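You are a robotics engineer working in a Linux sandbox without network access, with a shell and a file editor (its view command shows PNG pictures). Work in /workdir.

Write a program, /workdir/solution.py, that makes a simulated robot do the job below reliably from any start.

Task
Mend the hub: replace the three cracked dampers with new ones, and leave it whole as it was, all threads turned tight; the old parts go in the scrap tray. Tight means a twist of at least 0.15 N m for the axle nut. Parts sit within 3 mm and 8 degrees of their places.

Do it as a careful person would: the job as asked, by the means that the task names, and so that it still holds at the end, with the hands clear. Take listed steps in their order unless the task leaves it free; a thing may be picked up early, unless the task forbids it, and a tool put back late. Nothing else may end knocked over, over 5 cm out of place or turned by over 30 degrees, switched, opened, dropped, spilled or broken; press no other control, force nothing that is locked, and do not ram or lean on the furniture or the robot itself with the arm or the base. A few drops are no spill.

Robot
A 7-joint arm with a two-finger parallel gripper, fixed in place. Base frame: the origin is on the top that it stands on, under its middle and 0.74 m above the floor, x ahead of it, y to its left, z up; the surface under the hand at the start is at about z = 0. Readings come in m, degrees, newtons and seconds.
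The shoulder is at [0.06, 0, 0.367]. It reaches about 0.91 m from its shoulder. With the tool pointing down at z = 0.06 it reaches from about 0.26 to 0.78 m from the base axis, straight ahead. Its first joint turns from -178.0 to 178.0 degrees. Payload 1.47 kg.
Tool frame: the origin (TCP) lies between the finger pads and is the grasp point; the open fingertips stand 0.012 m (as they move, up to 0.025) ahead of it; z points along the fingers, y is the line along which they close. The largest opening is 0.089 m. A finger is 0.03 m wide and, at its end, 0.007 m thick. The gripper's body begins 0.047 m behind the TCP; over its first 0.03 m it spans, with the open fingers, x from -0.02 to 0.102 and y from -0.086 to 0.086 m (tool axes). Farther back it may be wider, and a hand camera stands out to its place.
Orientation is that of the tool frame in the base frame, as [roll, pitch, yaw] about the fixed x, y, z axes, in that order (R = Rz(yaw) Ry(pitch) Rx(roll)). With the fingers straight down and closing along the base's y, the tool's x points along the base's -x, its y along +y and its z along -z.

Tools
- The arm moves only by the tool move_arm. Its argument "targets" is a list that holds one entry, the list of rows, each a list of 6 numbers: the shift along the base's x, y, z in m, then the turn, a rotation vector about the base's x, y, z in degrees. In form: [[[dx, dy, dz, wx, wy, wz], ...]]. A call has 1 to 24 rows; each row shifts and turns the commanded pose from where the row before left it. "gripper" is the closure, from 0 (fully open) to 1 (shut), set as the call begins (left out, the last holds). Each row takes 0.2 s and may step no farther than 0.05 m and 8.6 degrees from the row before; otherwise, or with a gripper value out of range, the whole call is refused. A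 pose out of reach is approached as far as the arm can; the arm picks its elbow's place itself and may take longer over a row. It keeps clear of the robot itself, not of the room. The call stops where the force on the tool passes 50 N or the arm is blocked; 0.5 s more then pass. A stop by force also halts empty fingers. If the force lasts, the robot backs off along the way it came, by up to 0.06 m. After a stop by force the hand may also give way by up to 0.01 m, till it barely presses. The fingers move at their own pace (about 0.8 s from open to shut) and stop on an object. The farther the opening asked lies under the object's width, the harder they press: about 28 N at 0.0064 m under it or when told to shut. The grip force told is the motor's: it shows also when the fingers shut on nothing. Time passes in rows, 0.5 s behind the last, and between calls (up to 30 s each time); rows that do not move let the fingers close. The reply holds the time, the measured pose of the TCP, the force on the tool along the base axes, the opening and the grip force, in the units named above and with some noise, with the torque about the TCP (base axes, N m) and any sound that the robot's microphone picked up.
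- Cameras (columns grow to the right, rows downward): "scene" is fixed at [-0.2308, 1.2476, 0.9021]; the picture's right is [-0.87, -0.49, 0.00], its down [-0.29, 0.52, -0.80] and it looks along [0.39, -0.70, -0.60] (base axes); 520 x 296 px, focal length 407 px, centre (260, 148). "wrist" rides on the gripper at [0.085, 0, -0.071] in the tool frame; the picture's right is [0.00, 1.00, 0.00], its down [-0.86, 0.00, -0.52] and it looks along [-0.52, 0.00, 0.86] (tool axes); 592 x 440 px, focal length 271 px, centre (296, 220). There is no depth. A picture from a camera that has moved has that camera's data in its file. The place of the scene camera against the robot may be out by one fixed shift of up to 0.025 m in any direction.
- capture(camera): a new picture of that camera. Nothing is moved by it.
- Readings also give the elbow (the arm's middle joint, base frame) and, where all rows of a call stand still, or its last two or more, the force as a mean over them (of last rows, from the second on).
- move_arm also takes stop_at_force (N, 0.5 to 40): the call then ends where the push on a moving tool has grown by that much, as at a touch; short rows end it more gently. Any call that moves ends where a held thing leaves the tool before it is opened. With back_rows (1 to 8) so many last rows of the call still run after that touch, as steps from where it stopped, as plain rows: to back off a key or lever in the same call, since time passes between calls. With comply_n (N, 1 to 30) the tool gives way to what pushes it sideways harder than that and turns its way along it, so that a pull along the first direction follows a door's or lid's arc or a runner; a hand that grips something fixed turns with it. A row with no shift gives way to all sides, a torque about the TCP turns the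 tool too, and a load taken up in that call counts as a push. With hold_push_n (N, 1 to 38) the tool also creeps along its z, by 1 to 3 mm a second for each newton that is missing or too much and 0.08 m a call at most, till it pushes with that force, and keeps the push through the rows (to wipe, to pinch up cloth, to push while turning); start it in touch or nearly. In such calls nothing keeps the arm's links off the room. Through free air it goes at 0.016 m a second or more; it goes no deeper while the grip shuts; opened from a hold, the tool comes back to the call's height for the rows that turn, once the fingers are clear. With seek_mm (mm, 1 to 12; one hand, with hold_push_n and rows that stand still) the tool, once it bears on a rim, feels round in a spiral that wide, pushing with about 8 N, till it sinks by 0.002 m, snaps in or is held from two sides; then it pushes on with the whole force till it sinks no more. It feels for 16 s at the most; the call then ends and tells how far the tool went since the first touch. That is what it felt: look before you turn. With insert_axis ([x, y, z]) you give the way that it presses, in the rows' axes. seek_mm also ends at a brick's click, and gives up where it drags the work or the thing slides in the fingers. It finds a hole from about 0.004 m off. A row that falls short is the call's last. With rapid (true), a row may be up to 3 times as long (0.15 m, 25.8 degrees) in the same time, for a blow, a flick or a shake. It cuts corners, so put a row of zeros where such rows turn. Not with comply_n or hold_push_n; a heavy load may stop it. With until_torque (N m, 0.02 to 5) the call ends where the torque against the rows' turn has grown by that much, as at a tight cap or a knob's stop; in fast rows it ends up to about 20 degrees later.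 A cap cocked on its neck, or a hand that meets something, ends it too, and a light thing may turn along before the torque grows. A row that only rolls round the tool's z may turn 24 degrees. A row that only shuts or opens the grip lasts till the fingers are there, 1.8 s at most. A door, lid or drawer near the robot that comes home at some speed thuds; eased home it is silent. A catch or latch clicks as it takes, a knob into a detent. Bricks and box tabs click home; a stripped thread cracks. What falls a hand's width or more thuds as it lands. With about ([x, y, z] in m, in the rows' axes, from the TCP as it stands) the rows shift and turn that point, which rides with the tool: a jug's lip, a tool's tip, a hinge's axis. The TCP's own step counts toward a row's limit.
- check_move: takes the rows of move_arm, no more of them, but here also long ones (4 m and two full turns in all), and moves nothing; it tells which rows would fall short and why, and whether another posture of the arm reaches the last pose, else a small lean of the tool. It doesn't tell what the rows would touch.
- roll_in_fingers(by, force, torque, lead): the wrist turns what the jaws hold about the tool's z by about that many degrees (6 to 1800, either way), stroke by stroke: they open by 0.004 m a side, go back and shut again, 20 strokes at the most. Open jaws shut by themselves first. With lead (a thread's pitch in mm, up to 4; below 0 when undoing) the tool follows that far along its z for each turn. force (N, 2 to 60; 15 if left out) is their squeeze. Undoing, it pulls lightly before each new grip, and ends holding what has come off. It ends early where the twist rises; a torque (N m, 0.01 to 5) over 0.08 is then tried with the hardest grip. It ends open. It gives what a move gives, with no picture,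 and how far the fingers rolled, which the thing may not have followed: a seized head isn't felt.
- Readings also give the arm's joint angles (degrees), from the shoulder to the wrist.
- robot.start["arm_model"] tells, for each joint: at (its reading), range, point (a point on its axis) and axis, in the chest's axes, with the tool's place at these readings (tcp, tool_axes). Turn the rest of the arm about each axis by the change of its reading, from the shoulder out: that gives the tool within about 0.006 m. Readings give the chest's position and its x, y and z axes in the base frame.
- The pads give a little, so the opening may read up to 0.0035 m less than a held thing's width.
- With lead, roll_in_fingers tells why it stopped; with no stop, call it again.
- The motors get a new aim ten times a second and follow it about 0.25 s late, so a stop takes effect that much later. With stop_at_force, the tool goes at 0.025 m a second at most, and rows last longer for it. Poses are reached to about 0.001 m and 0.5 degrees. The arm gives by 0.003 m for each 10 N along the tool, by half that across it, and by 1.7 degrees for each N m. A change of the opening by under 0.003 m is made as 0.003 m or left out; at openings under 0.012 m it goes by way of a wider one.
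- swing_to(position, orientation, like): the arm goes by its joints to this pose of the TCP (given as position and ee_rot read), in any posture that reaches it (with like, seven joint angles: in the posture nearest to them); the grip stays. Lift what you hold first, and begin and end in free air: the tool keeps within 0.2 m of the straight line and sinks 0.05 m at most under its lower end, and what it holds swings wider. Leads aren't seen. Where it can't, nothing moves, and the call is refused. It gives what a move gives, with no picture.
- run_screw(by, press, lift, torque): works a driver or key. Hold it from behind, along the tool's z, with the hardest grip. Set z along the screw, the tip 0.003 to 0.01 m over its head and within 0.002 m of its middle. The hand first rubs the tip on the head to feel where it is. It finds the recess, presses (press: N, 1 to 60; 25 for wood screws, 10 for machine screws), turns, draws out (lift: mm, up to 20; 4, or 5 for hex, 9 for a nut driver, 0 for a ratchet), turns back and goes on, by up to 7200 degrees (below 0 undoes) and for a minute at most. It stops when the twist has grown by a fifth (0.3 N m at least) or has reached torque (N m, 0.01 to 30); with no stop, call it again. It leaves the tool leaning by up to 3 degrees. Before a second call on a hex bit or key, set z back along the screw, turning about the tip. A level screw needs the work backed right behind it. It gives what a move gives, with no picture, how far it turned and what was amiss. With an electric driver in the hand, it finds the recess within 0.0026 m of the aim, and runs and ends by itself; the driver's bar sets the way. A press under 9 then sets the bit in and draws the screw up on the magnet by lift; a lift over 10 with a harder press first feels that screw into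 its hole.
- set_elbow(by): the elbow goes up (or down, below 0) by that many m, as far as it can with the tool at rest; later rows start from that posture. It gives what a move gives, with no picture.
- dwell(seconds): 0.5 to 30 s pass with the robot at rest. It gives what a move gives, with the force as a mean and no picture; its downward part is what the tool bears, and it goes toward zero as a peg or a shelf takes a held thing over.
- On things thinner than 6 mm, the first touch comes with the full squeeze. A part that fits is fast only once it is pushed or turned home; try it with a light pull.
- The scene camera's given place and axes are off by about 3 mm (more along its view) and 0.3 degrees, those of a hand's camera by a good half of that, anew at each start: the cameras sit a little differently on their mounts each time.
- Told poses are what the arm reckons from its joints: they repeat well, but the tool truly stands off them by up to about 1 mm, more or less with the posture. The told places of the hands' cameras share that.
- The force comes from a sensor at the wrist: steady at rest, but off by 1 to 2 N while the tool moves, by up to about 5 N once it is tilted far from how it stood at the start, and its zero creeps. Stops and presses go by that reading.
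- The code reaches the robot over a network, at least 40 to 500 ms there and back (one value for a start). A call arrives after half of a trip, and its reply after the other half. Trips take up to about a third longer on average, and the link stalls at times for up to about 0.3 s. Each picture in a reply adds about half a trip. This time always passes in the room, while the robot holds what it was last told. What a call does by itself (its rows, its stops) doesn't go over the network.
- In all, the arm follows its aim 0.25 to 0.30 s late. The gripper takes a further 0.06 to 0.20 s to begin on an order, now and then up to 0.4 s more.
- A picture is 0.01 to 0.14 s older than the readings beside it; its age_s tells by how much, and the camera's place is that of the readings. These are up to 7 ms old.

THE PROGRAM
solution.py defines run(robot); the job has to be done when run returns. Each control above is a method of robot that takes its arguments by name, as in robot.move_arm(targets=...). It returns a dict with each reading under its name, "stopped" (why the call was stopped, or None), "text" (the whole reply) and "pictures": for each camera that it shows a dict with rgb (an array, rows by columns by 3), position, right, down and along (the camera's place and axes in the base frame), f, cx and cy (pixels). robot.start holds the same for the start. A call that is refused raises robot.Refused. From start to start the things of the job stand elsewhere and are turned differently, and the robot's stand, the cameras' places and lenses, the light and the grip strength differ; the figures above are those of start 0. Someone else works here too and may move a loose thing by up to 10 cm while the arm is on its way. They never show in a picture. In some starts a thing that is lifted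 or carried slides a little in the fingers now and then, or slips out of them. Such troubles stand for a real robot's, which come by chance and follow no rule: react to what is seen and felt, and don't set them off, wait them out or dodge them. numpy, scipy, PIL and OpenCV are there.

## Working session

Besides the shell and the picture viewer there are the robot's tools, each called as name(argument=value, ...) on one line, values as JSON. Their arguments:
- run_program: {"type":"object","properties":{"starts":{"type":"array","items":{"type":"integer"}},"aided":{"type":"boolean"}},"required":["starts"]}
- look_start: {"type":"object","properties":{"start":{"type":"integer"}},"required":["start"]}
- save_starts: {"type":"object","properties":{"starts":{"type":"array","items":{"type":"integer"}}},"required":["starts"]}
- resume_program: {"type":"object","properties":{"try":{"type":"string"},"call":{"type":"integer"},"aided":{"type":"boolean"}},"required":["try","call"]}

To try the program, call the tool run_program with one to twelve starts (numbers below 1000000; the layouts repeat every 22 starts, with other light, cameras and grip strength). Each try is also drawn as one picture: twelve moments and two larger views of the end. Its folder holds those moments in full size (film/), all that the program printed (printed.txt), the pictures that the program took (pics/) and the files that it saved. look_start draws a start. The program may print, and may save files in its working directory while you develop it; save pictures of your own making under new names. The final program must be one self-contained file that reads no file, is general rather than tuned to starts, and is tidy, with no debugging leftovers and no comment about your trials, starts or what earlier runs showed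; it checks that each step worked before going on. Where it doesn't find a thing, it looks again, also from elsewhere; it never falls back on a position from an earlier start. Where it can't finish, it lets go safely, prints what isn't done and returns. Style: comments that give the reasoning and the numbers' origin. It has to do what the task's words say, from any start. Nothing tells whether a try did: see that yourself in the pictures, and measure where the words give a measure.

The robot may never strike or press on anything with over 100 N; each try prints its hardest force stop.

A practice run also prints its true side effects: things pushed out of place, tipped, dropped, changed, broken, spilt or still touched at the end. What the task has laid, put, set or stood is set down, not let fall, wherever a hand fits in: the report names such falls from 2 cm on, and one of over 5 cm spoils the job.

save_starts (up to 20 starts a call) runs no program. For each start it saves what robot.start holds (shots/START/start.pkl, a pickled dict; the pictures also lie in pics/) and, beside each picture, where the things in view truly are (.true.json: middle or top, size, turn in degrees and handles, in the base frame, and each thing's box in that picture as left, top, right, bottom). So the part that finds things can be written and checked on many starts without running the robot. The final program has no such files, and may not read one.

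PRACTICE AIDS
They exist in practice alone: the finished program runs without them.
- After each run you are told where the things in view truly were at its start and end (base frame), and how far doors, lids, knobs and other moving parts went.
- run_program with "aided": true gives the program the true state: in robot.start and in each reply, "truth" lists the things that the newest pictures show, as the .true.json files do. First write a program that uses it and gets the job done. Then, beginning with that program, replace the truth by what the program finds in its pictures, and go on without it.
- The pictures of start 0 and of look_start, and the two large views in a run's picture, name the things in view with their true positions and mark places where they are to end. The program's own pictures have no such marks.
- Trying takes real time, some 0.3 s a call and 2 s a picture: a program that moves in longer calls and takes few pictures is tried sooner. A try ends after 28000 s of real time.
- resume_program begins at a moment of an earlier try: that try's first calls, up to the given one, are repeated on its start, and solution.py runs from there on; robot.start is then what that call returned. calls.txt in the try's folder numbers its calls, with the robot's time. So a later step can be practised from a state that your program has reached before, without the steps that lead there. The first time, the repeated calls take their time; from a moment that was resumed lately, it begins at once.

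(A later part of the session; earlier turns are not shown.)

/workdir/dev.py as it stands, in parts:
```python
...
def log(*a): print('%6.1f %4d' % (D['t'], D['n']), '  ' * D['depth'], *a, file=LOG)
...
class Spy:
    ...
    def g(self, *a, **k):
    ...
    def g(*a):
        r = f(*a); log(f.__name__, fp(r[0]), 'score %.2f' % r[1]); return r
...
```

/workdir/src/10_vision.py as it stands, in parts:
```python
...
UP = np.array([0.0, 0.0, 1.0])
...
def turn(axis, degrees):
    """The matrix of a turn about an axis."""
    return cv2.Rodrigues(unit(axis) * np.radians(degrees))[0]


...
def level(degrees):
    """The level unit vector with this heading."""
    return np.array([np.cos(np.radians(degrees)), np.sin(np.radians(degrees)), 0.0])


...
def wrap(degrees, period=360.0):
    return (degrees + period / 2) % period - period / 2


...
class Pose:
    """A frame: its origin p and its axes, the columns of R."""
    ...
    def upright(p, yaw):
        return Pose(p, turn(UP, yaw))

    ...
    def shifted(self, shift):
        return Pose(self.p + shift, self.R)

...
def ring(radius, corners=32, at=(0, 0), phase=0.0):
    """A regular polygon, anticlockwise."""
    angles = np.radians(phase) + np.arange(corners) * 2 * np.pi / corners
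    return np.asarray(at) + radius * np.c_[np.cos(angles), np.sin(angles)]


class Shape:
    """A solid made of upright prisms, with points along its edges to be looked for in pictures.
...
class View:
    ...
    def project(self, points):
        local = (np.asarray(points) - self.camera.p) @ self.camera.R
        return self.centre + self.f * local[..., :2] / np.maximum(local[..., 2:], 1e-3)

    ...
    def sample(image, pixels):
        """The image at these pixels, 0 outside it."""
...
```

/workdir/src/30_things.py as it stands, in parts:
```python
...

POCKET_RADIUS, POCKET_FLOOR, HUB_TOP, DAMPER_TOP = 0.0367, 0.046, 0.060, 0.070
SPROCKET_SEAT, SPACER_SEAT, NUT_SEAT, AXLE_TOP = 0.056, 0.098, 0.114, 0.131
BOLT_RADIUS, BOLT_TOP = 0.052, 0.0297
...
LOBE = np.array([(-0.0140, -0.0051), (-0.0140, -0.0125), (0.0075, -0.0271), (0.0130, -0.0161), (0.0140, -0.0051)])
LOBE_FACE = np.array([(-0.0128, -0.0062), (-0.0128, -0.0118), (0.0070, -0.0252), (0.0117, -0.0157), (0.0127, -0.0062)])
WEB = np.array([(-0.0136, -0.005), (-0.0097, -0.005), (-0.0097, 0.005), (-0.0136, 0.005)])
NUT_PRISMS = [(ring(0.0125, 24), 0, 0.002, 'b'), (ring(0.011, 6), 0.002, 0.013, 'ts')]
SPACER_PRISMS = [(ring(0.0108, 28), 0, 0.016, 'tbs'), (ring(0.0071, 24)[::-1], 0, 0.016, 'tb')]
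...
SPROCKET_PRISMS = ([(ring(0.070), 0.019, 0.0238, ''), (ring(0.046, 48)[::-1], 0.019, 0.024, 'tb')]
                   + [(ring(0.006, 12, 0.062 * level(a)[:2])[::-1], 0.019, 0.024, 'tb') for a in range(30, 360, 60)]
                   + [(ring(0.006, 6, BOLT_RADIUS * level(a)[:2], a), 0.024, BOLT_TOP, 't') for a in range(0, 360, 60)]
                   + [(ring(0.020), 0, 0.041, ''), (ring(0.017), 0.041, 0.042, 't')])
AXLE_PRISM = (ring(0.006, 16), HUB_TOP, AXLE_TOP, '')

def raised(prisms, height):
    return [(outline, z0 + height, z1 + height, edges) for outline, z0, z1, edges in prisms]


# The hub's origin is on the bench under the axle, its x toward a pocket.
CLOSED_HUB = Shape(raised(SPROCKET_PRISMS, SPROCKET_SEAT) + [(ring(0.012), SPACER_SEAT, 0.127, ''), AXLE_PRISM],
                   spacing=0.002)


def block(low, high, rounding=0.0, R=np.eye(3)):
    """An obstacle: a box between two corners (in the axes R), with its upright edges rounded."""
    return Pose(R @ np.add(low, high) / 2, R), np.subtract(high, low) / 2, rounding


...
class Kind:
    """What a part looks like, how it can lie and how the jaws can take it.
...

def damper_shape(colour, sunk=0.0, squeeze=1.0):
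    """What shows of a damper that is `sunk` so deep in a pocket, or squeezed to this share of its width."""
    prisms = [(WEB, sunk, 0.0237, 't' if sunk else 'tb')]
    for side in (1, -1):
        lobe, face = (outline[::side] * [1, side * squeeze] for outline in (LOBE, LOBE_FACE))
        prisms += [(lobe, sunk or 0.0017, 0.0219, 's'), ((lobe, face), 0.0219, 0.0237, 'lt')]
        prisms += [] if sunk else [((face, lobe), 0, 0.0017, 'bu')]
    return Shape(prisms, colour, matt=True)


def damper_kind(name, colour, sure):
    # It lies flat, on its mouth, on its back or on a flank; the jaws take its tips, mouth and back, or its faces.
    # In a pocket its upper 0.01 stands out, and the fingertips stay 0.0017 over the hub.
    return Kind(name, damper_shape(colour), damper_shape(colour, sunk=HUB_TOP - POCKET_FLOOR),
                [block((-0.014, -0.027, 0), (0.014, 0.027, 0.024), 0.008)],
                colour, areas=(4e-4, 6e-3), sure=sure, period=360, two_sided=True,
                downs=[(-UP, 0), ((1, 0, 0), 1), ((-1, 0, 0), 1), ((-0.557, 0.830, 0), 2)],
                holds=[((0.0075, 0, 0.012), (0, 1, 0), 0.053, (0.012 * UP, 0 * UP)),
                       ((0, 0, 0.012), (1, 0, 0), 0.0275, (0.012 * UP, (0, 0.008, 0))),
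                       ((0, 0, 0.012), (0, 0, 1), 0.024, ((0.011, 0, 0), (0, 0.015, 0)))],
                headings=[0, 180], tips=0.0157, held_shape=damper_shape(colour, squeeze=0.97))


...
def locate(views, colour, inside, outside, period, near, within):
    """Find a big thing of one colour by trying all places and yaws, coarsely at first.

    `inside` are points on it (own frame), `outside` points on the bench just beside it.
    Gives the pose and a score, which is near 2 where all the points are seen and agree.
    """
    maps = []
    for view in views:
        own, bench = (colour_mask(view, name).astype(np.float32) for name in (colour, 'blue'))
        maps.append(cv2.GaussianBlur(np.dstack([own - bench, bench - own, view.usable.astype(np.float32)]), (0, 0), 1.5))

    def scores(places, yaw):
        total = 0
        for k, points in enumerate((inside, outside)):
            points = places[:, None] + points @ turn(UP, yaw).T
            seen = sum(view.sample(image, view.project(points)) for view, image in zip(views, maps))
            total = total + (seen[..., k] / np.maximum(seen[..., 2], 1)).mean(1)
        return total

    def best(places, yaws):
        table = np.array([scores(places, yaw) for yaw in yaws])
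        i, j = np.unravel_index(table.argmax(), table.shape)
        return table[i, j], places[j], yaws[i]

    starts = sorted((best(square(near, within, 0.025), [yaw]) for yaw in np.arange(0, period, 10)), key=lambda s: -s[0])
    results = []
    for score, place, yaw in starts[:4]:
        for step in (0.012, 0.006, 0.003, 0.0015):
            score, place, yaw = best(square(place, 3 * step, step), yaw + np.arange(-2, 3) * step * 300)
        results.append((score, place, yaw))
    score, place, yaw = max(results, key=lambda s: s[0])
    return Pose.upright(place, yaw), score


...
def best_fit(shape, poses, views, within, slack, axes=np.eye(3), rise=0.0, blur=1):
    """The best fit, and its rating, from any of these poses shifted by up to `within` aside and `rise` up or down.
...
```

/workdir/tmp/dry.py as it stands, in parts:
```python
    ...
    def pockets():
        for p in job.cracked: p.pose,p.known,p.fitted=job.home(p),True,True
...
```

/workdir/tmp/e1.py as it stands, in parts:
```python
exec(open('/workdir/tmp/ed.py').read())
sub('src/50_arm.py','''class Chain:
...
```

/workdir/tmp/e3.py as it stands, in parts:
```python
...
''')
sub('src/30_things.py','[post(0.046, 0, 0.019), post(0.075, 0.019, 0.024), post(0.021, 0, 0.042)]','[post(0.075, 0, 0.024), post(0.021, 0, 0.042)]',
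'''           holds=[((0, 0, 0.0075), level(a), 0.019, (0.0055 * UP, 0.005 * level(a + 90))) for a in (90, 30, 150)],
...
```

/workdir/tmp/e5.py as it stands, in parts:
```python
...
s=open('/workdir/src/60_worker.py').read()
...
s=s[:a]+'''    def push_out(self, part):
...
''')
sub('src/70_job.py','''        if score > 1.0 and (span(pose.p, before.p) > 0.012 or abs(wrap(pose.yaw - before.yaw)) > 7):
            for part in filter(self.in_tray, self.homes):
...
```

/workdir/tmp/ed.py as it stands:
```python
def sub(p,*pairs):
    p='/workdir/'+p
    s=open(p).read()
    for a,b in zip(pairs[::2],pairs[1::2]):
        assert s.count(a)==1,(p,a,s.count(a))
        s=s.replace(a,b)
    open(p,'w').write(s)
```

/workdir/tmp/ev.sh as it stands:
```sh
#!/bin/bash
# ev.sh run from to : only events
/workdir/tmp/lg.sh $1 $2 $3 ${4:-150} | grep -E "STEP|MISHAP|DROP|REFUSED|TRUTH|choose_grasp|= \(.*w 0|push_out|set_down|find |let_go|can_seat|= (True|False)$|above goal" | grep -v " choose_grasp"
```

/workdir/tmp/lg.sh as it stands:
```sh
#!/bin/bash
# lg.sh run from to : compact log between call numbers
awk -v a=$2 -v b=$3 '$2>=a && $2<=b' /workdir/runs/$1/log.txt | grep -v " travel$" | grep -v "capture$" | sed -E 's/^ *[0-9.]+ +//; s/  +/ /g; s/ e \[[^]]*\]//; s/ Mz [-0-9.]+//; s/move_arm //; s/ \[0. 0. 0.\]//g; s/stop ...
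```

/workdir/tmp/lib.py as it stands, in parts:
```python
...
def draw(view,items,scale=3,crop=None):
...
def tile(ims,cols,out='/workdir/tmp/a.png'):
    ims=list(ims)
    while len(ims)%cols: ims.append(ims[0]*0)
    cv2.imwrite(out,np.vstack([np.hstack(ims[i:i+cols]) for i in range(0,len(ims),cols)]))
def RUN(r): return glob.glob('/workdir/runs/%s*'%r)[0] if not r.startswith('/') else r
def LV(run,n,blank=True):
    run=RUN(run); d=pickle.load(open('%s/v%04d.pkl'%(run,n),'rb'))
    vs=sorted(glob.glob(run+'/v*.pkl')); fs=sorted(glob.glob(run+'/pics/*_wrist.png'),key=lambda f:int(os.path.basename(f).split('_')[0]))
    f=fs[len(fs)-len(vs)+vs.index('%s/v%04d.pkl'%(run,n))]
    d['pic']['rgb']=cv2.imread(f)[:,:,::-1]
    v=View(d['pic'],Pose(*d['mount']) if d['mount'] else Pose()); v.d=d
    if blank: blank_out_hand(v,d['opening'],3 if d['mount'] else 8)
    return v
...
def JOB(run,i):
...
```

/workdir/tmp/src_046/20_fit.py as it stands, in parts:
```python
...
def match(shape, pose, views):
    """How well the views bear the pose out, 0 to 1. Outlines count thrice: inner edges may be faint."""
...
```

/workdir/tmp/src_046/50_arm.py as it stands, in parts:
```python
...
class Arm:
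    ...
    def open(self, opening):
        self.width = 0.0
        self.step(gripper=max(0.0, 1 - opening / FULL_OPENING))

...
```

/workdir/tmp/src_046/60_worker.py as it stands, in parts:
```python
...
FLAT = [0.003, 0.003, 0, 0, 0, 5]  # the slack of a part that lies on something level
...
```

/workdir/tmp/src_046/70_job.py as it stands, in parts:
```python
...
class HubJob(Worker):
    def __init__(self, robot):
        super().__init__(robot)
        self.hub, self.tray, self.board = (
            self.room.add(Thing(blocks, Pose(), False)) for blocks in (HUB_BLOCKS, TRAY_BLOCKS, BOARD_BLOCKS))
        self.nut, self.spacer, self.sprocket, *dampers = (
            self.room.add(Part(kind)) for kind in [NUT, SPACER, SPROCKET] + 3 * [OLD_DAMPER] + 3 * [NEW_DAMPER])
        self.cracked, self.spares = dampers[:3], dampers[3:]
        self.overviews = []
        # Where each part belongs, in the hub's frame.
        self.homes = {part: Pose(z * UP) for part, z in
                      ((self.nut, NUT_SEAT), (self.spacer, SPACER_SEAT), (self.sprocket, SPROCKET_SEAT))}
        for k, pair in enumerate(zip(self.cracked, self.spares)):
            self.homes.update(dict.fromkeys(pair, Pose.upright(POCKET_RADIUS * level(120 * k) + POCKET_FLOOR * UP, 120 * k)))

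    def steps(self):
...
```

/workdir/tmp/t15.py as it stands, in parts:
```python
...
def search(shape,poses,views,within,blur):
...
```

View /workdir/tmp/a.png

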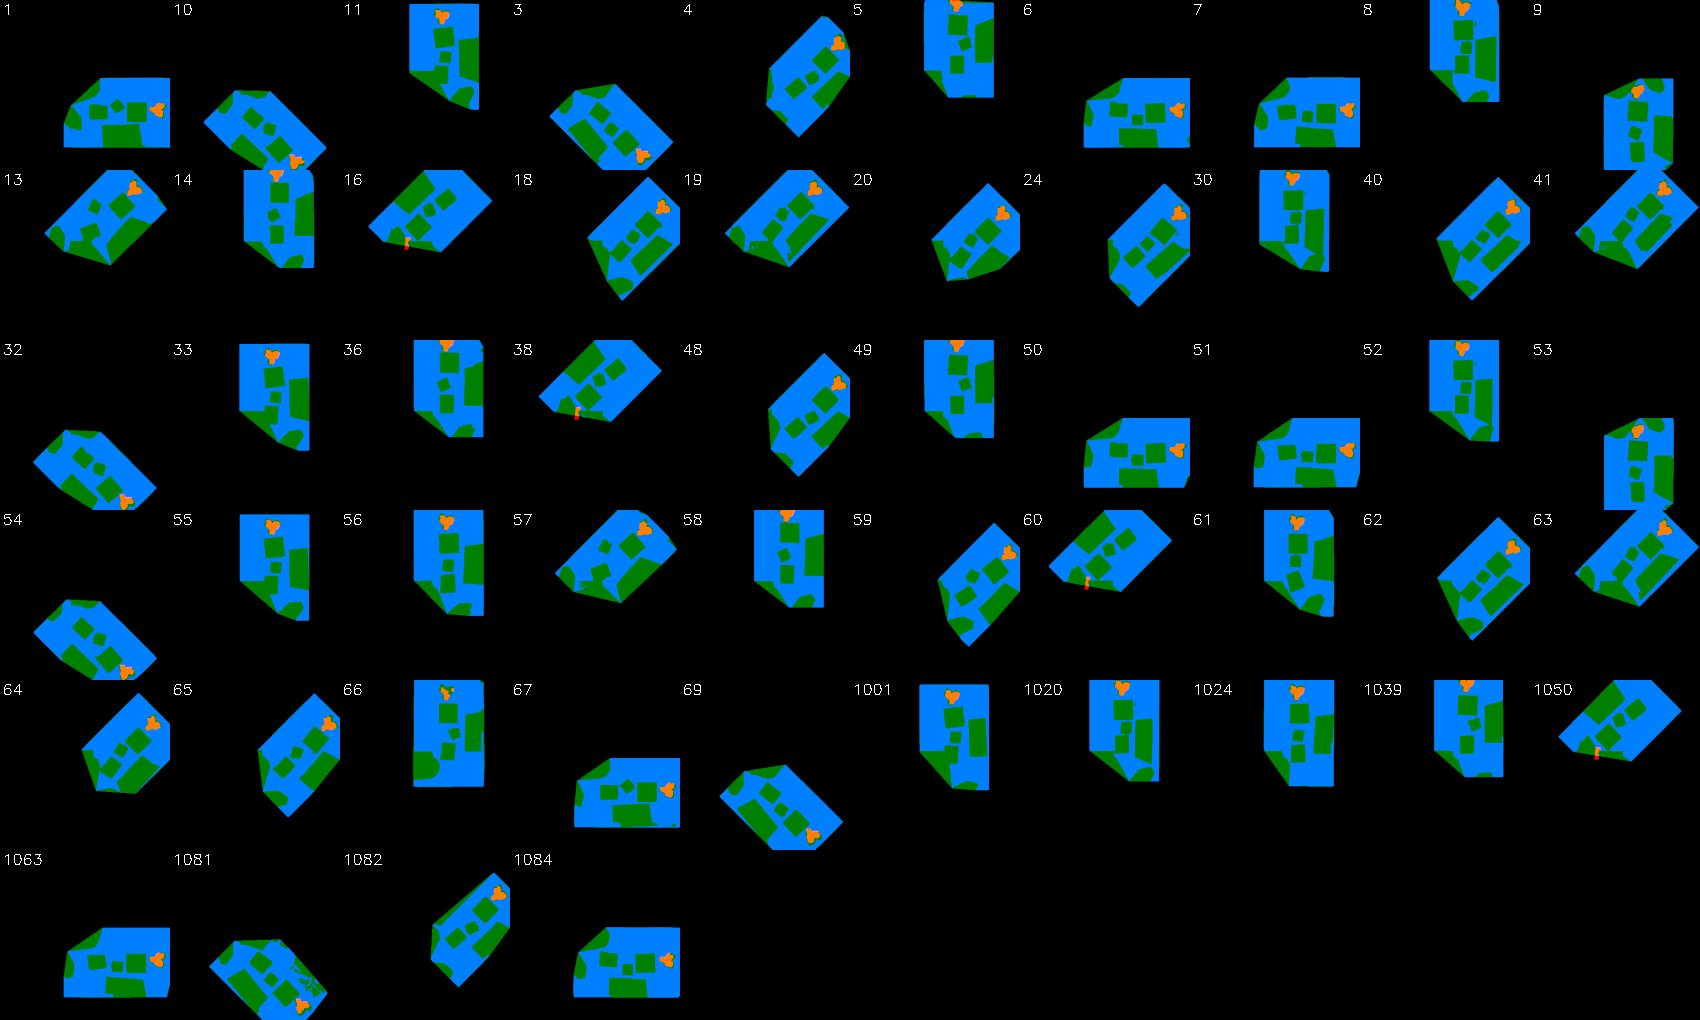

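```bash
cd /workdir; cat > tmp/e.py <<'E'
exec(open('/workdir/tmp/ed.py').read())
sub('src/30_things.py','''    Gives the pose and a score, which is near 2 where all the points are seen and agree.
''','''    Gives the pose, and the share of the points on it that show its colour.
''')
sub('src/30_things.py','''    def scores(places, yaw):
        total = 0
        for k, points in enumerate((inside, outside)):
            points = places[:, None] + points @ turn(UP, yaw).T
            seen = sum(view.sample(image, view.project(points)) for view, image in zip(views, maps))
            total = total + (seen[..., k] / np.maximum(seen[..., 2], 1)).mean(1)
        return total

    def best(places, yaws):
        table = np.array([scores(places, yaw) for yaw in yaws])
''','''    def shares(points, channel, places, yaw):
        points = places[:, None] + points @ turn(UP, yaw).T
        seen = sum(view.sample(image, view.project(points)) for view, image in zip(views, maps))
        return (seen[..., channel] / np.maximum(seen[..., 2], 1)).mean(1)

    def best(places, yaws):
        table = np.array([shares(inside, 0, places, yaw) + shares(outside, 1, places, yaw) for yaw in yaws])
''')
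sub('src/30_things.py','''    score, place, yaw = max(results, key=lambda s: s[0])
    return Pose.upright(place, yaw), score
''','''    _, place, yaw = max(results, key=lambda s: s[0])
    return Pose.upright(place, yaw), shares(inside, 0, place[None], yaw)[0]
''')
E
python3 tmp/e.py; python3 tmp/surv.py /workdir/src; tmp/lg.sh 046_start1063 0 400 120 | grep -E "STEP|is_fitted|find_pockets" | head -40
```

```text
54 true 170 [0.39 0.42 0.44 0.54 0.55 0.56 0.59 0.6  0.6  0.61 0.61 0.61] false 9 [0.13 0.16 0.17 0.22 0.24 0.26] miss []
tray [('start1001', 0.75), ('start11', 0.76), ('start55', 0.79), ('start33', 0.81), ('start57', 0.9), ('start60', 0.91)] 0.95
board [('start66', 0.6), ('start1081', 0.75), ('start69', 0.8), ('start1039', 0.82), ('start54', 0.82), ('start6', 0.82)] 0.88
leaflet [('start53', 0.23), ('start9', 0.33), ('start13', 0.68), ('start59', 0.69), ('start57', 0.71), ('start16', 0.74)] 0.83
0 #### STEP 0 find the things
9 #### STEP 1 measure the hub
17 is_fitted axle nut
17 #### STEP 2 find a new damper
21 #### STEP 3 find a new damper
25 #### STEP 4 find a new damper
29 #### STEP 5 take the axle nut off
103 #### STEP 6 take the spacer off
120 #### STEP 7 take the sprocket off
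138 #### STEP 8 find the pockets
138 find_pockets
142 is_fitted cracked damper
142 is_fitted cracked damper
142 is_fitted cracked damper
142 #### STEP 9 put a cracked damper in the tray
161 #### STEP 10 put a cracked damper in the tray
179 #### STEP 11 put a cracked damper in the tray
197 #### STEP 12 fit a new damper
216 is_fitted new damper
216 #### STEP 13 fit a new damper
233 is_fitted new damper
233 #### STEP 14 fit a new damper
252 is_fitted new damper
252 #### STEP 15 put the sprocket back
272 is_fitted sprocket
272 #### STEP 16 put the spacer back
291 is_fitted spacer
291 #### STEP 17 screw the axle nut on tight
311 is_fitted axle nut
337 is_fitted axle nut
392 is_fitted axle nut
392 #### STEP 18 check the tray
```

```bash
cd /workdir; cat > tmp/t1.py <<'E'
exec(open('/workdir/tmp/lib.py').read())
ims=[]
def near(run,n): return min((int(os.path.basename(f)[1:5]) for f in glob.glob(RUN(run)+'/v*.pkl')),key=lambda k:abs(k-n))
for run,ns in (('046_start1063',(140,216)),('046_start1024',(284,286))):
  job=JOB(run,12)
  for n in ns:
    v=LV(run,near(run,n)); px=v.project(job.hub.pose.p+0.05*UP).astype(int)
    ims.append(cv2.resize(cv2.copyMakeBorder(v.rgb[:,:,::-1].copy(),150,150,150,150,0)[px[1]:px[1]+300,px[0]:px[0]+300],None,fx=2.4,fy=2.4,interpolation=cv2.INTER_CUBIC))
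tile(ims,2)
E
python3 tmp/t1.py
```

```text
(no output)
```

View /workdir/tmp/a.png

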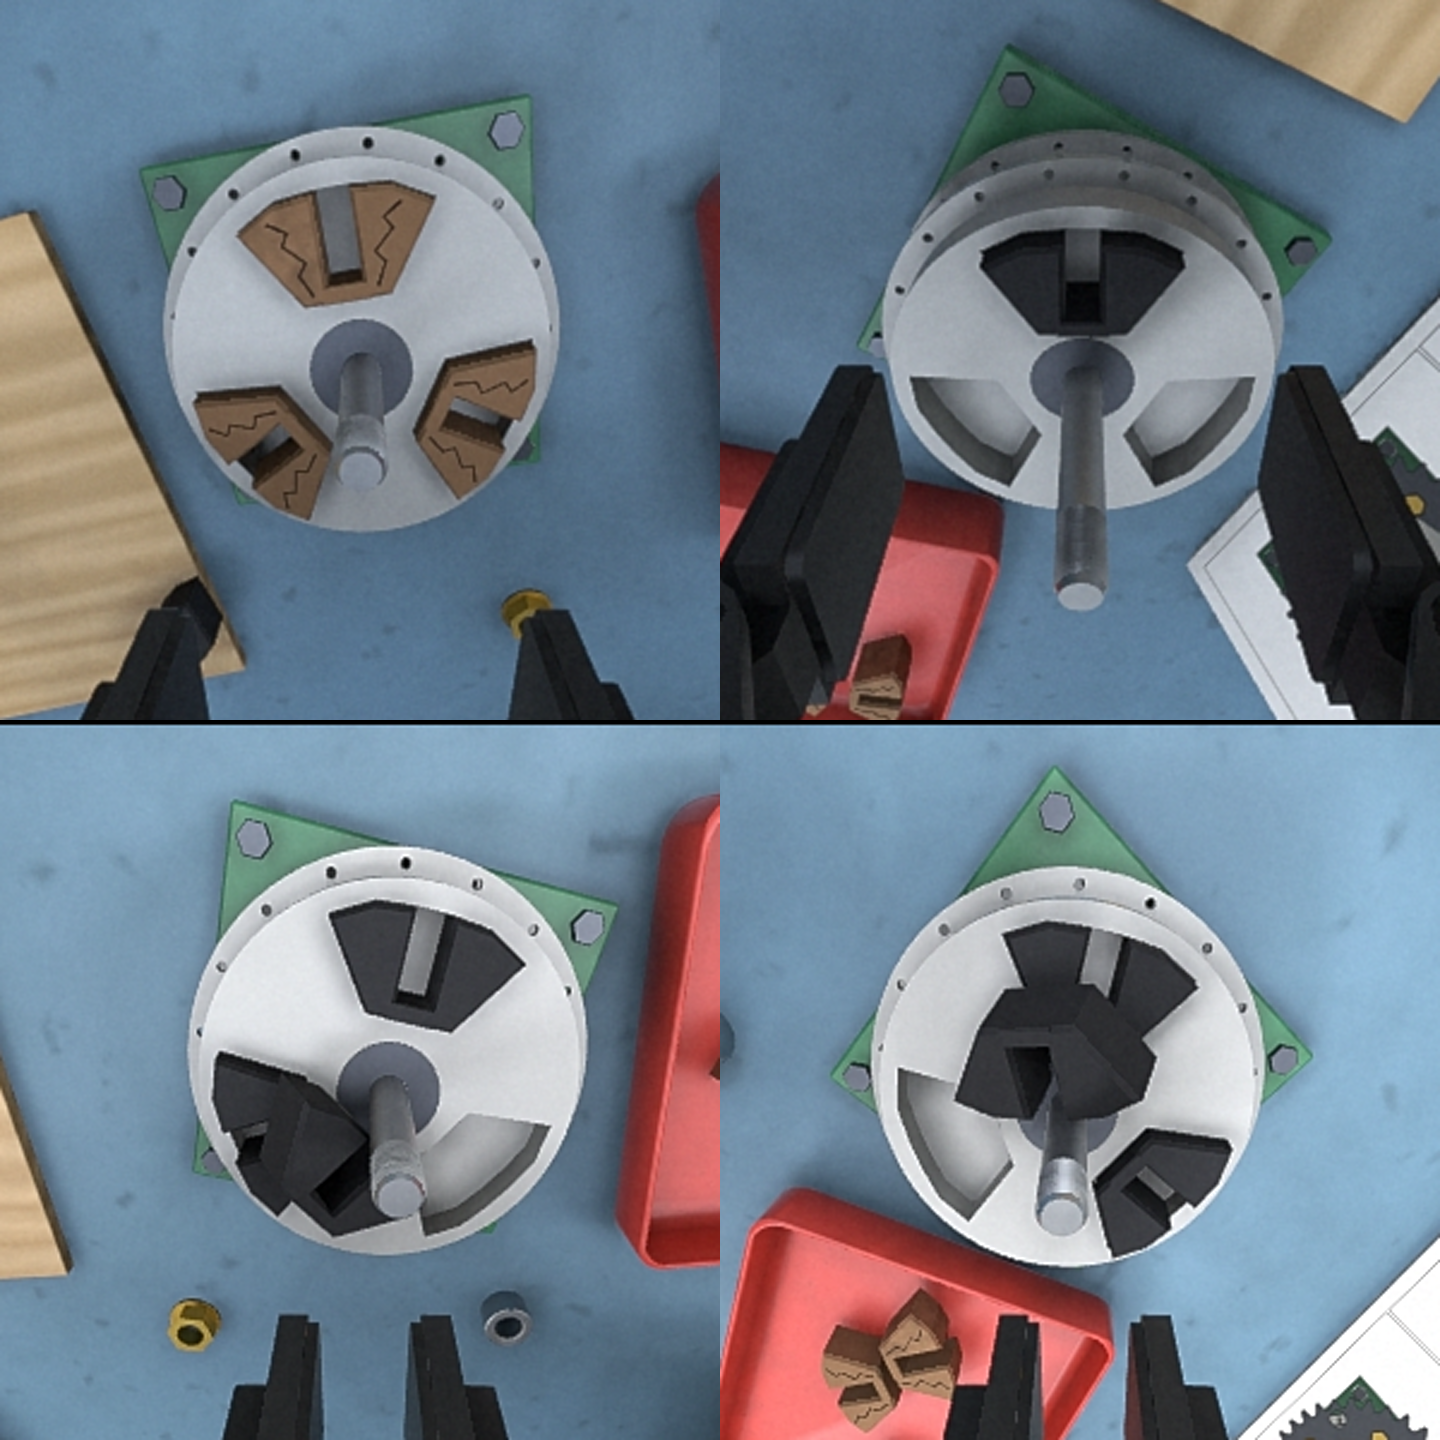

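```bash
cd /workdir; cat > tmp/e.py <<'E'
exec(open('/workdir/tmp/ed.py').read())
sub('src/30_things.py','''def raised(prisms, height):
    return [(outline, z0 + height, z1 + height, edges) for outline, z0, z1, edges in prisms]


# The hub's origin is on the bench under the axle, its x toward a pocket.
CLOSED_HUB = Shape(raised(SPROCKET_PRISMS, SPROCKET_SEAT) + [(ring(0.012), SPACER_SEAT, 0.127, ''), AXLE_PRISM],
                   spacing=0.002)
''','''def moved(prisms, pose):
    return [(outline @ pose.R[:2, :2].T + pose.p[:2], z0 + pose.p[2], z1 + pose.p[2], edges)
            for outline, z0, z1, edges in prisms]


def damper_prisms(sunk=0.0, squeeze=1.0):
    """What shows of a damper that is `sunk` so deep in a pocket, or squeezed to this share of its width."""
    prisms = [(WEB, sunk, 0.0237, 't' if sunk else 'tb')]
    for side in (1, -1):
        lobe, face = (outline[::side] * [1, side * squeeze] for outline in (LOBE, LOBE_FACE))
        prisms += [(lobe, sunk or 0.0017, 0.0219, 's'), ((lobe, face), 0.0219, 0.0237, 'lt')]
        prisms += [] if sunk else [((face, lobe), 0, 0.0017, 'bu')]
    return prisms


# The hub's origin is on the bench under the axle, its x toward a pocket.
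POCKETS = [Pose.upright(POCKET_RADIUS * level(yaw) + POCKET_FLOOR * UP, yaw) for yaw in (0, 120, 240)]
CLOSED_HUB = Shape(moved(SPROCKET_PRISMS, Pose(SPROCKET_SEAT * UP)) + [(ring(0.012), SPACER_SEAT, 0.127, ''), AXLE_PRISM],
                   spacing=0.002)


def open_hub(filled):
    """The hub without its sprocket (flange, body, bearing, axle), with dampers in these of its pockets."""
    prisms = [(ring(HP[0], 48), 0.044, HP[1], 't'), (ring(HP[2], 48), 0.008, HUB_TOP, 't'),
              (ring(HP[3]), 0.05, HUB_TOP + HP[4], 't'), AXLE_PRISM]
    for pocket, is_filled in zip(POCKETS, filled):
        prisms += moved(damper_prisms(POCKET_DEPTH) if is_filled else [(POCKET, 0, POCKET_DEPTH, 't')], pocket)
    return Shape(prisms, spacing=0.002)
HP=[0.0655,0.048,0.058,0.015,0.0002]
''')
sub('src/30_things.py','''def damper_shape(colour, sunk=0.0, squeeze=1.0):
    """What shows of a damper that is `sunk` so deep in a pocket, or squeezed to this share of its width."""
    prisms = [(WEB, sunk, 0.0237, 't' if sunk else 'tb')]
    for side in (1, -1):
        lobe, face = (outline[::side] * [1, side * squeeze] for outline in (LOBE, LOBE_FACE))
        prisms += [(lobe, sunk or 0.0017, 0.0219, 's'), ((lobe, face), 0.0219, 0.0237, 'lt')]
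        prisms += [] if sunk else [((face, lobe), 0, 0.0017, 'bu')]
    return Shape(prisms, colour, matt=True)


def damper_kind(name, colour, sure):
''','''def damper_kind(name, colour, sure):
    def shape(**options):
        return Shape(damper_prisms(**options), colour, matt=True)

''')
sub('src/30_things.py','''    return Kind(name, damper_shape(colour), damper_shape(colour, sunk=HUB_TOP - POCKET_FLOOR),
                [block((-0.014, -0.027, 0), (0.014, 0.027, 0.024), 0.008)],
''','''    return Kind(name, shape(), shape(sunk=POCKET_DEPTH), [block((-0.014, -0.027, 0), (0.014, 0.027, 0.024), 0.008)],
''')
sub('src/30_things.py','held_shape=damper_shape(colour, squeeze=0.97))','held_shape=shape(squeeze=0.97))')
sub('src/30_things.py','''POCKET_RADIUS, POCKET_FLOOR, HUB_TOP, DAMPER_TOP = 0.0367, 0.046, 0.060, 0.070
''','''POCKET_RADIUS, POCKET_FLOOR, POCKET_DEPTH, HUB_TOP, DAMPER_TOP = 0.0367, 0.046, 0.014, 0.060, 0.070
''')
sub('src/30_things.py','''NUT_PRISMS =''','''POCKET = np.array([(-0.0148, 0.0129), (0.0078, 0.0282), (0.0138, 0.0163), (0.0151, 0),
                   (0.0138, -0.0163), (0.0078, -0.0282), (-0.0148, -0.0129)])
NUT_PRISMS =''')
sub('src/70_job.py','''        for k, pair in enumerate(zip(self.cracked, self.spares)):
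            self.homes.update(dict.fromkeys(pair, Pose.upright(POCKET_RADIUS * level(120 * k) + POCKET_FLOOR * UP, 120 * k)))
''','''        self.homes.update(zip(dampers, 2 * POCKETS))
''')
E
python3 tmp/e.py; cat > tmp/t1.py <<'E'
exec(open('/workdir/tmp/lib.py').read())
import re
data=[]
for run in ['046_start1063','046_start1084','046_start1050','046_start1020','037_start61','037_start62']:
    L=open(RUN(run)+'/log.txt').read(); job=JOB(run,12)
    n=int(re.search(r'(\d+) +#### STEP 9 ',L).group(1)); data.append((job.hub.pose,(1,1,1),[LV(run,n-2),LV(run,n)]))
    n=int(re.search(r'(\d+) +#### STEP 13 ',L).group(1)); data.append((job.hub.pose,(1,0,0),[LV(run,n)]))
def sc(prism): 
    s=Shape([prism],spacing=0.002); return np.mean([match(s,p,v) for p,f,v in data])
for name,rs,zs in (('flange',np.arange(0.063,0.068,0.0005),np.arange(0.044,0.054,0.001)),('top',np.arange(0.056,0.06,0.0005),np.arange(0.059,0.0611,0.0005)),('bearing',np.arange(0.0135,0.017,0.0005),np.arange(0.059,0.0626,0.0005))):
    r=sorted(((round(sc((ring(r,48),z-0.002,z,'t')),2),round(r,4),round(z,4)) for r in rs for z in zs),reverse=True); print(name,np.array(r[:4]).tolist())
pickle.dump(0,open('/dev/null','wb'))
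tile([draw(v[0],[(open_hub(f),p)],3,700) for p,f,v in data[:4]],2)
E
python3 tmp/t1.py
```

```text
flange [[0.5, 0.065, 0.044], [0.47, 0.065, 0.045], [0.43, 0.065, 0.046], [0.42, 0.0645, 0.047]]
top [[0.55, 0.058, 0.0605], [0.55, 0.058, 0.06], [0.53, 0.0585, 0.0595], [0.51, 0.0585, 0.06]]
bearing [[0.71, 0.016, 0.06], [0.7, 0.016, 0.0595], [0.69, 0.016, 0.0605], [0.65, 0.016, 0.059]]
```

View /workdir/tmp/a.png

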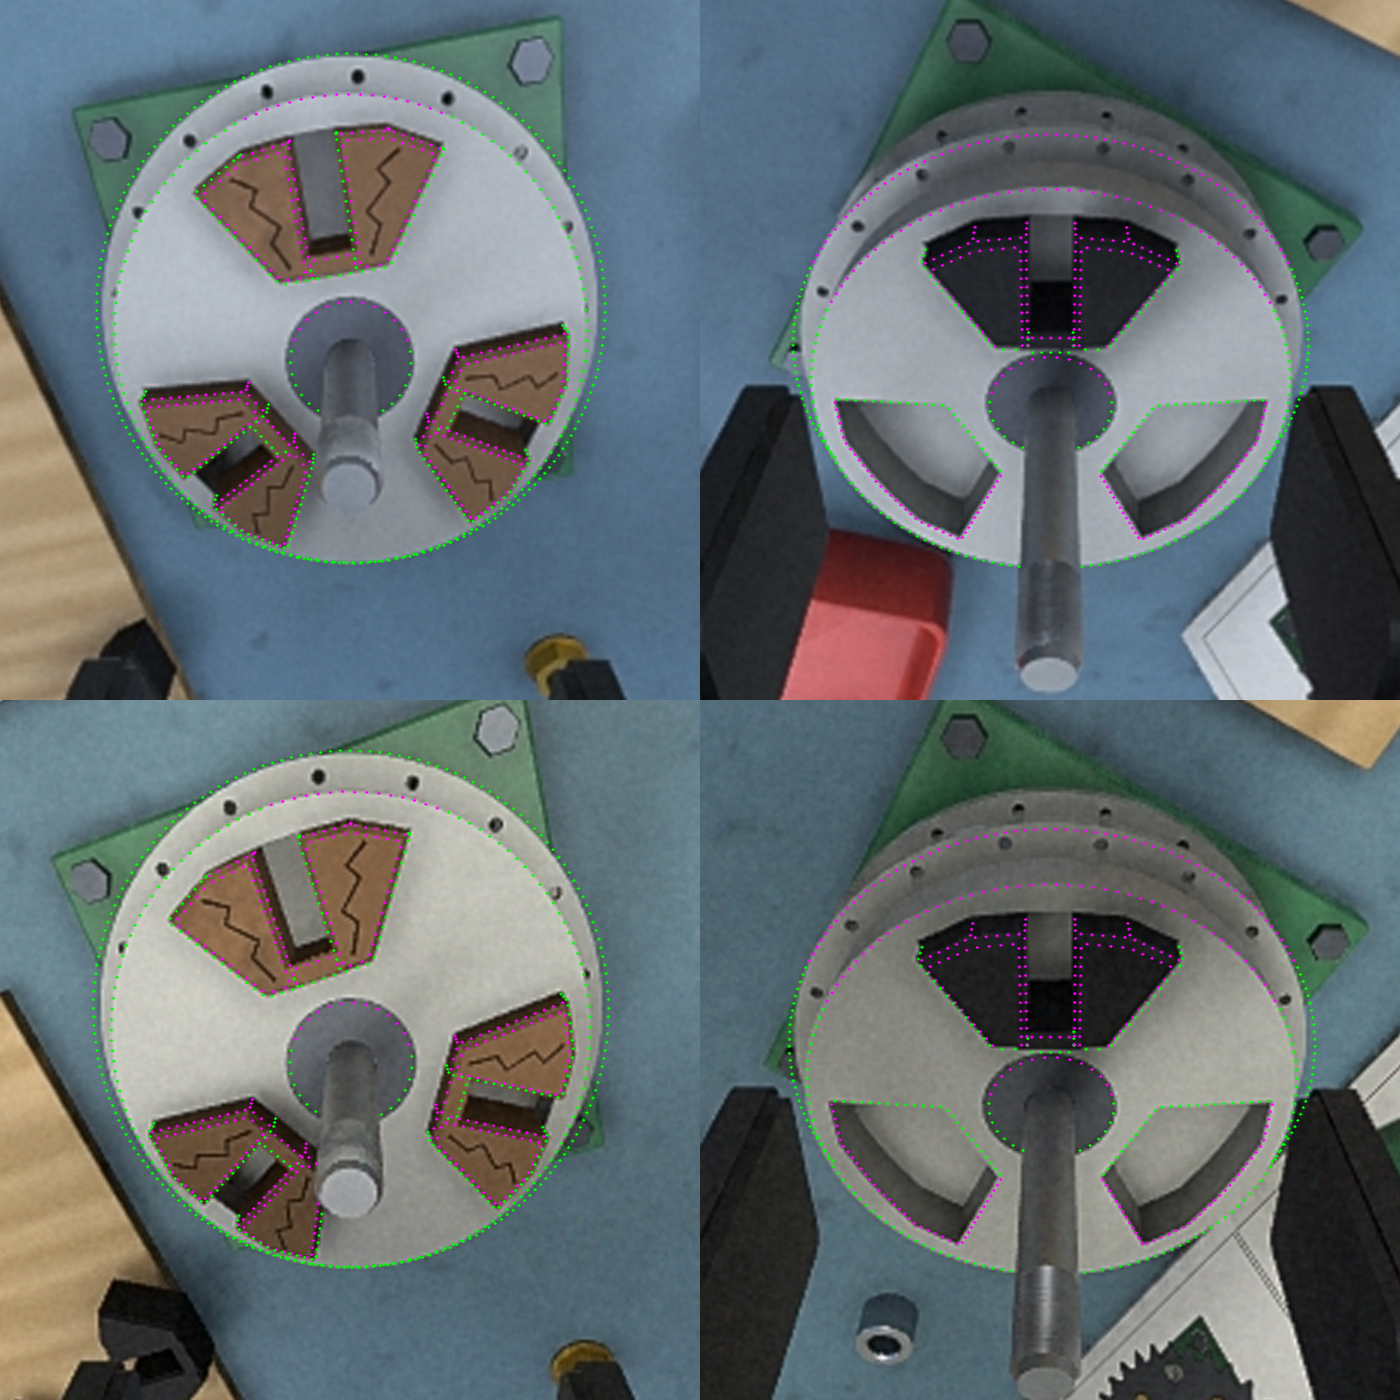

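```bash
cd /workdir; cat > tmp/e.py <<'E'
exec(open('/workdir/tmp/ed.py').read())
sub('src/30_things.py','''    prisms = [(ring(HP[0], 48), 0.044, HP[1], 't'), (ring(HP[2], 48), 0.008, HUB_TOP, 't'),
              (ring(HP[3]), 0.05, HUB_TOP + HP[4], 't'), AXLE_PRISM]
''','''    prisms = [(ring(0.065, 48), 0.040, 0.044, 't'), (ring(0.058, 48), 0.044, HUB_TOP, 't'),
              (ring(0.016), 0.044, HUB_TOP, 't'), AXLE_PRISM]
''')
sub('src/30_things.py','''
HP=[0.0655,0.048,0.058,0.015,0.0002]''','')
E
python3 tmp/e.py; cat > tmp/t1.py <<'E'
exec(open('/workdir/tmp/lib.py').read())
import re
rng=np.random.default_rng(0)
def test(hub,f,vs,tag):
    t=time.time(); g=hub.shifted(np.r_[rng.uniform(-.02,.02,2),0])@Pose.upright((0,0,0),rng.uniform(-12,12))
    p,r=best_fit(open_hub(f),[g@Pose.upright((0,0,0),y) for y in range(-20,21,5)],vs,0.03,FLAT,blur=2)
    print(tag,f,((p.p-hub.p)[:2]*1000).round(2),round(wrap(p.yaw-hub.yaw),2),'rating %.2f'%r,'%.1fs'%(time.time()-t))
for run in ['046_start1063','046_start1084','046_start1050','046_start1020','037_start61','037_start62','046_start1082','046_start1081']:
    L=open(RUN(run)+'/log.txt').read(); job=JOB(run,12)
    n=int(re.search(r'(\d+) +#### STEP 9 ',L).group(1)); vs=[LV(run,n-2),LV(run,n)]
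    test(job.hub.pose,(1,1,1),vs,run)
    if run[-1] in '34': test(job.hub.pose,(1,0,1),vs,'  wrong')
    n=int(re.search(r'(\d+) +#### STEP 13 ',L).group(1)); test(job.hub.pose,(1,0,0),[LV(run,n)],'  one')
job=JOB('046_start1024',12); test(job.hub.pose,(1,1,0),[LV('046_start1024',n) for n in (284,286)],'1024')
E
python3 tmp/t1.py
```

```text
046_start1063 (1, 1, 1) [ 0.04 -0.01] 0.03 rating 0.66 1.5s
  wrong (1, 0, 1) [ 0.05 -0.02] -0.01 rating 0.66 1.4s
  one (1, 0, 0) [0.52 0.1 ] 0.1 rating 0.70 0.6s
046_start1084 (1, 1, 1) [-0.    0.13] 0.04 rating 0.68 1.6s
  wrong (1, 0, 1) [0.01 0.1 ] 0.05 rating 0.69 1.4s
  one (1, 0, 0) [0.01 0.55] -0.12 rating 0.64 0.6s
046_start1050 (1, 1, 1) [-0.02 -0.04] 0.03 rating 0.62 1.4s
  one (1, 0, 0) [-0.01 -0.2 ] 0.34 rating 0.66 0.6s
046_start1020 (1, 1, 1) [-0.12  0.06] 0.01 rating 0.64 1.5s
  one (1, 0, 0) [ 0.1  -0.09] -0.09 rating 0.66 0.6s
037_start61 (1, 1, 1) [ 0.03 -0.02] -0.01 rating 0.61 1.4s
  one (1, 0, 0) [ 0.08 -0.46] 0.07 rating 0.62 0.6s
037_start62 (1, 1, 1) [-0.11  0.1 ] -0.76 rating 0.54 1.5s
  one (1, 0, 0) [0.03 0.62] -0.38 rating 0.55 0.6s
046_start1082 (1, 1, 1) [0.1  0.21] -0.28 rating 0.64 1.5s
  one (1, 0, 0) [ 0.02 -0.04] 0.01 rating 0.72 0.6s
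046_start1081 (1, 1, 1) [ 0.11 -0.08] 0.02 rating 0.67 1.5s
  one (1, 0, 0) [-0.12  0.27] -0.39 rating 0.70 0.7s
1024 (1, 1, 0) [-1.38 -7.93] -3.74 rating 0.59 1.4s
```

```bash
cd /workdir; sed -i 's/best_fit(open_hub(f),/best_fit(open_hub((0,0,0)),/' tmp/t1.py; cat >> tmp/t1.py <<'E'
for run in ['046_start1063','046_start1084','046_start1050']:
    L=open(RUN(run)+'/log.txt').read(); job=JOB(run,12)
    n=int(re.search(r'(\d+) +#### STEP 15 ',L).group(1)); test(job.hub.pose,(1,1,1),[LV(run,n)],'  black')
    n=int(re.search(r'(\d+) +#### STEP 16 ',L).group(1)); test(job.hub.pose,(1,1,1),[LV(run,n)],'  closed')
E
python3 tmp/t1.py | grep -v "  one"
```

```text
046_start1063 (1, 1, 1) [ 0.07 -0.03] -0.2 rating 0.69 1.3s
  wrong (1, 0, 1) [ 0.07 -0.03] -0.28 rating 0.69 1.2s
046_start1084 (1, 1, 1) [-0.    0.13] 0.39 rating 0.71 1.3s
  wrong (1, 0, 1) [-0.    0.13] 0.37 rating 0.71 1.3s
046_start1050 (1, 1, 1) [-0.01 -0.03] -0.61 rating 0.67 1.4s
046_start1020 (1, 1, 1) [-0.05  0.02] 0.23 rating 0.68 1.3s
037_start61 (1, 1, 1) [ 0.07 -0.07] 0.16 rating 0.65 1.2s
037_start62 (1, 1, 1) [-0.12  0.11] -0.46 rating 0.61 1.1s
046_start1082 (1, 1, 1) [0.23 0.14] -0.14 rating 0.68 1.2s
046_start1081 (1, 1, 1) [ 0.08 -0.07] -0.31 rating 0.71 1.3s
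1024 (1, 1, 0) [-1.42 -7.96] -4.12 rating 0.67 1.3s
  black (1, 1, 1) [0.03 0.09] 0.47 rating 0.57 0.6s
  closed (1, 1, 1) [-0.61 18.05] 0.16 rating 0.14 0.6s
  black (1, 1, 1) [ 0.38 -0.12] -0.15 rating 0.61 0.7s
  closed (1, 1, 1) [-13.51   4.07] 5.25 rating 0.18 0.7s
  black (1, 1, 1) [ 0.3  -0.07] -1.12 rating 0.57 0.6s
  closed (1, 1, 1) [ -9.91 -10.6 ] -19.74 rating 0.15 0.6s
```

```bash
cd /workdir; cat runs/046_start1020/printed.txt | cut -c1-600; cat runs/046_start1039/printed.txt | cut -c1-600; tmp/ev.sh 046_start1039 100 260 150 | head -40
```

```text
MENDED
232s #110 lift: the part slipped; 553s #304 set_down: something is in the way of the new damper; 624s #347 seat: the part slipped; DROP spacer z146 r0
MENDED
DROP axle nut z156 r130; 270s #138 confirm: the spacer is not where it was; 372s #175 examine: the arm was held up on its way; DROP new damper z155 r16; #433 REF; 962s #490 pinch: the jaws missed the spacer; 1036s #521 examine: the arm was held up on its way; 1098s #540 pinch: the jaws missed the spacer; 1130s #560 choose_grasp: the fingers cannot get at the spacer
103 = rating 0.62 (252.2 443.0 12.6 | y49.9 t104.7) TRUTH d=[ 0.4 0.1 -0.1] yaw -130.0 tilt 106
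103 = (252.2 443.0 12.6 | y49.9 t104.7) TRUTH d=[ 0.4 0.1 -0.1] yaw -130.0 tilt 106
103 = (0.0 -22.8 16.4 | y90.0 t105.3) w 0.024 open 0.040
107 = (251.9 442.7 12.6 | y49.0 t104.7) TRUTH d=[ 0.2 -0.2 -0.1] yaw -130.0 tilt 106
112 = (-10.32 -0.14 26.46 | [ -0.1 -75.5 0.1]) rate 0.55 TRUTH d=[ 0.7 -0.7 0.1] yaw -131.0 tilt 105
112 set_down
116 = (-9.85 -0.11 26.46 | [ -0.2 -74.8 -0.1]) rate 0.79 TRUTH d=[ 0.2 -0.2 -0.3] yaw 179.0 tilt 26
118 let_go
121 = (206.9 505.8 0.0 | y-0.8 t0.0) TRUTH d=[ 0.9 0.8 -0.5] yaw 179.0 tilt 0
121 #### STEP 6 take the spacer off
121 = (0.0 0.0 27.8 | y45.0 t180.0) w 0.022 open 0.038
129 = (-0.19 -0.09 28.02 | [-0. -0. 0.1]) rate 0.79 TRUTH d=[ 0.3 0.2 -0.3] yaw -69.0 tilt 0
129 set_down
133 = (-0.26 -0.07 28.04 | [-0. 0.1 0.1]) rate 0.74 TRUTH d=[ 0. -0. -0.] yaw -91.0 tilt 0
135 let_go
138 MISHAP the spacer is not where it was
139 find spacer
147 = rating 0.01 (416.9 335.2 -1.9 | y-1.8 t18.7) TRUTH d=[ 1.3 -3.3 -2.3] yaw -91.0 tilt 0
151 = rating 0.34 (470.2 395.9 28.0 | y-38.2 t69.7) TRUTH d=[62.7 54.9 22.8] yaw -91.0 tilt 0
161 = rating 0.23 (355.4 430.0 -4.2 | y-37.5 t101.5) TRUTH d=[-53.6 94. -13.8] yaw -91.0 tilt 0
165 = rating 0.19 (414.0 445.0 38.0 | y39.8 t98.4) TRUTH d=[ -7.4 108.6 28.9] yaw -91.0 tilt 0
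175 MISHAP the arm was held up on its way
175 find spacer
187 = rating 0.02 (415.7 340.7 -1.6 | y-3.1 t0.9) TRUTH d=[ 0.7 -0.4 -1.6] yaw -91.0 tilt 0
191 = rating 0.33 (469.0 362.5 31.2 | y41.0 t69.9) TRUTH d=[61.6 21.4 26. ] yaw -91.0 tilt 0
201 = rating 0.12 (368.3 437.9 33.1 | y5.3 t94.1) TRUTH d=[-45.8 88.9 24.5] yaw -91.0 tilt 0
219 #### STEP 7 take the sprocket off
219 = (0.0 0.0 51.6 | y45.0 t180.0) w 0.042 open 0.058
228 = (-0.30 -0.06 51.36 | [-0. 0.2 0.2]) rate 0.82 TRUTH d=[-0. -0. -0.3] yaw 21.0 tilt 0
228 set_down
232 = (-0.36 -0.06 51.38 | [-0. 0.2 0.2]) rate 0.80 TRUTH d=[0.6 0.4 0.1] yaw 46.0 tilt 0
234 let_go
237 = (55.3 355.1 0.0 | y45.5 t0.0) TRUTH d=[0.3 0.1 0. ] yaw 46.0 tilt 0
237 #### STEP 8 find the pockets
241 = True (397.6 501.2 46.0 | y20.7 t0.0) TRUTH d=[ 0.6 0.2 -0.2] yaw 21.0 tilt 0
241 = True (334.8 511.6 46.0 | y140.7 t0.0) TRUTH d=[ 0.8 -0.4 -0.2] yaw 141.0 tilt 0
241 = True (357.2 452.1 46.0 | y-99.3 t0.0) TRUTH d=[ 0.2 0.1 -0.2] yaw -99.0 tilt 0
241 #### STEP 9 put a cracked damper in the tray
243 = (7.5 0.0 38.0 | y-0.0 t180.0) w 0.053 open 0.069
251 = (-7.86 -0.14 38.16 | [ 0.1 -0.5 -0.1]) rate 0.59 TRUTH d=[ 0.4 0.3 -0.2] yaw 21.0 tilt 0
```

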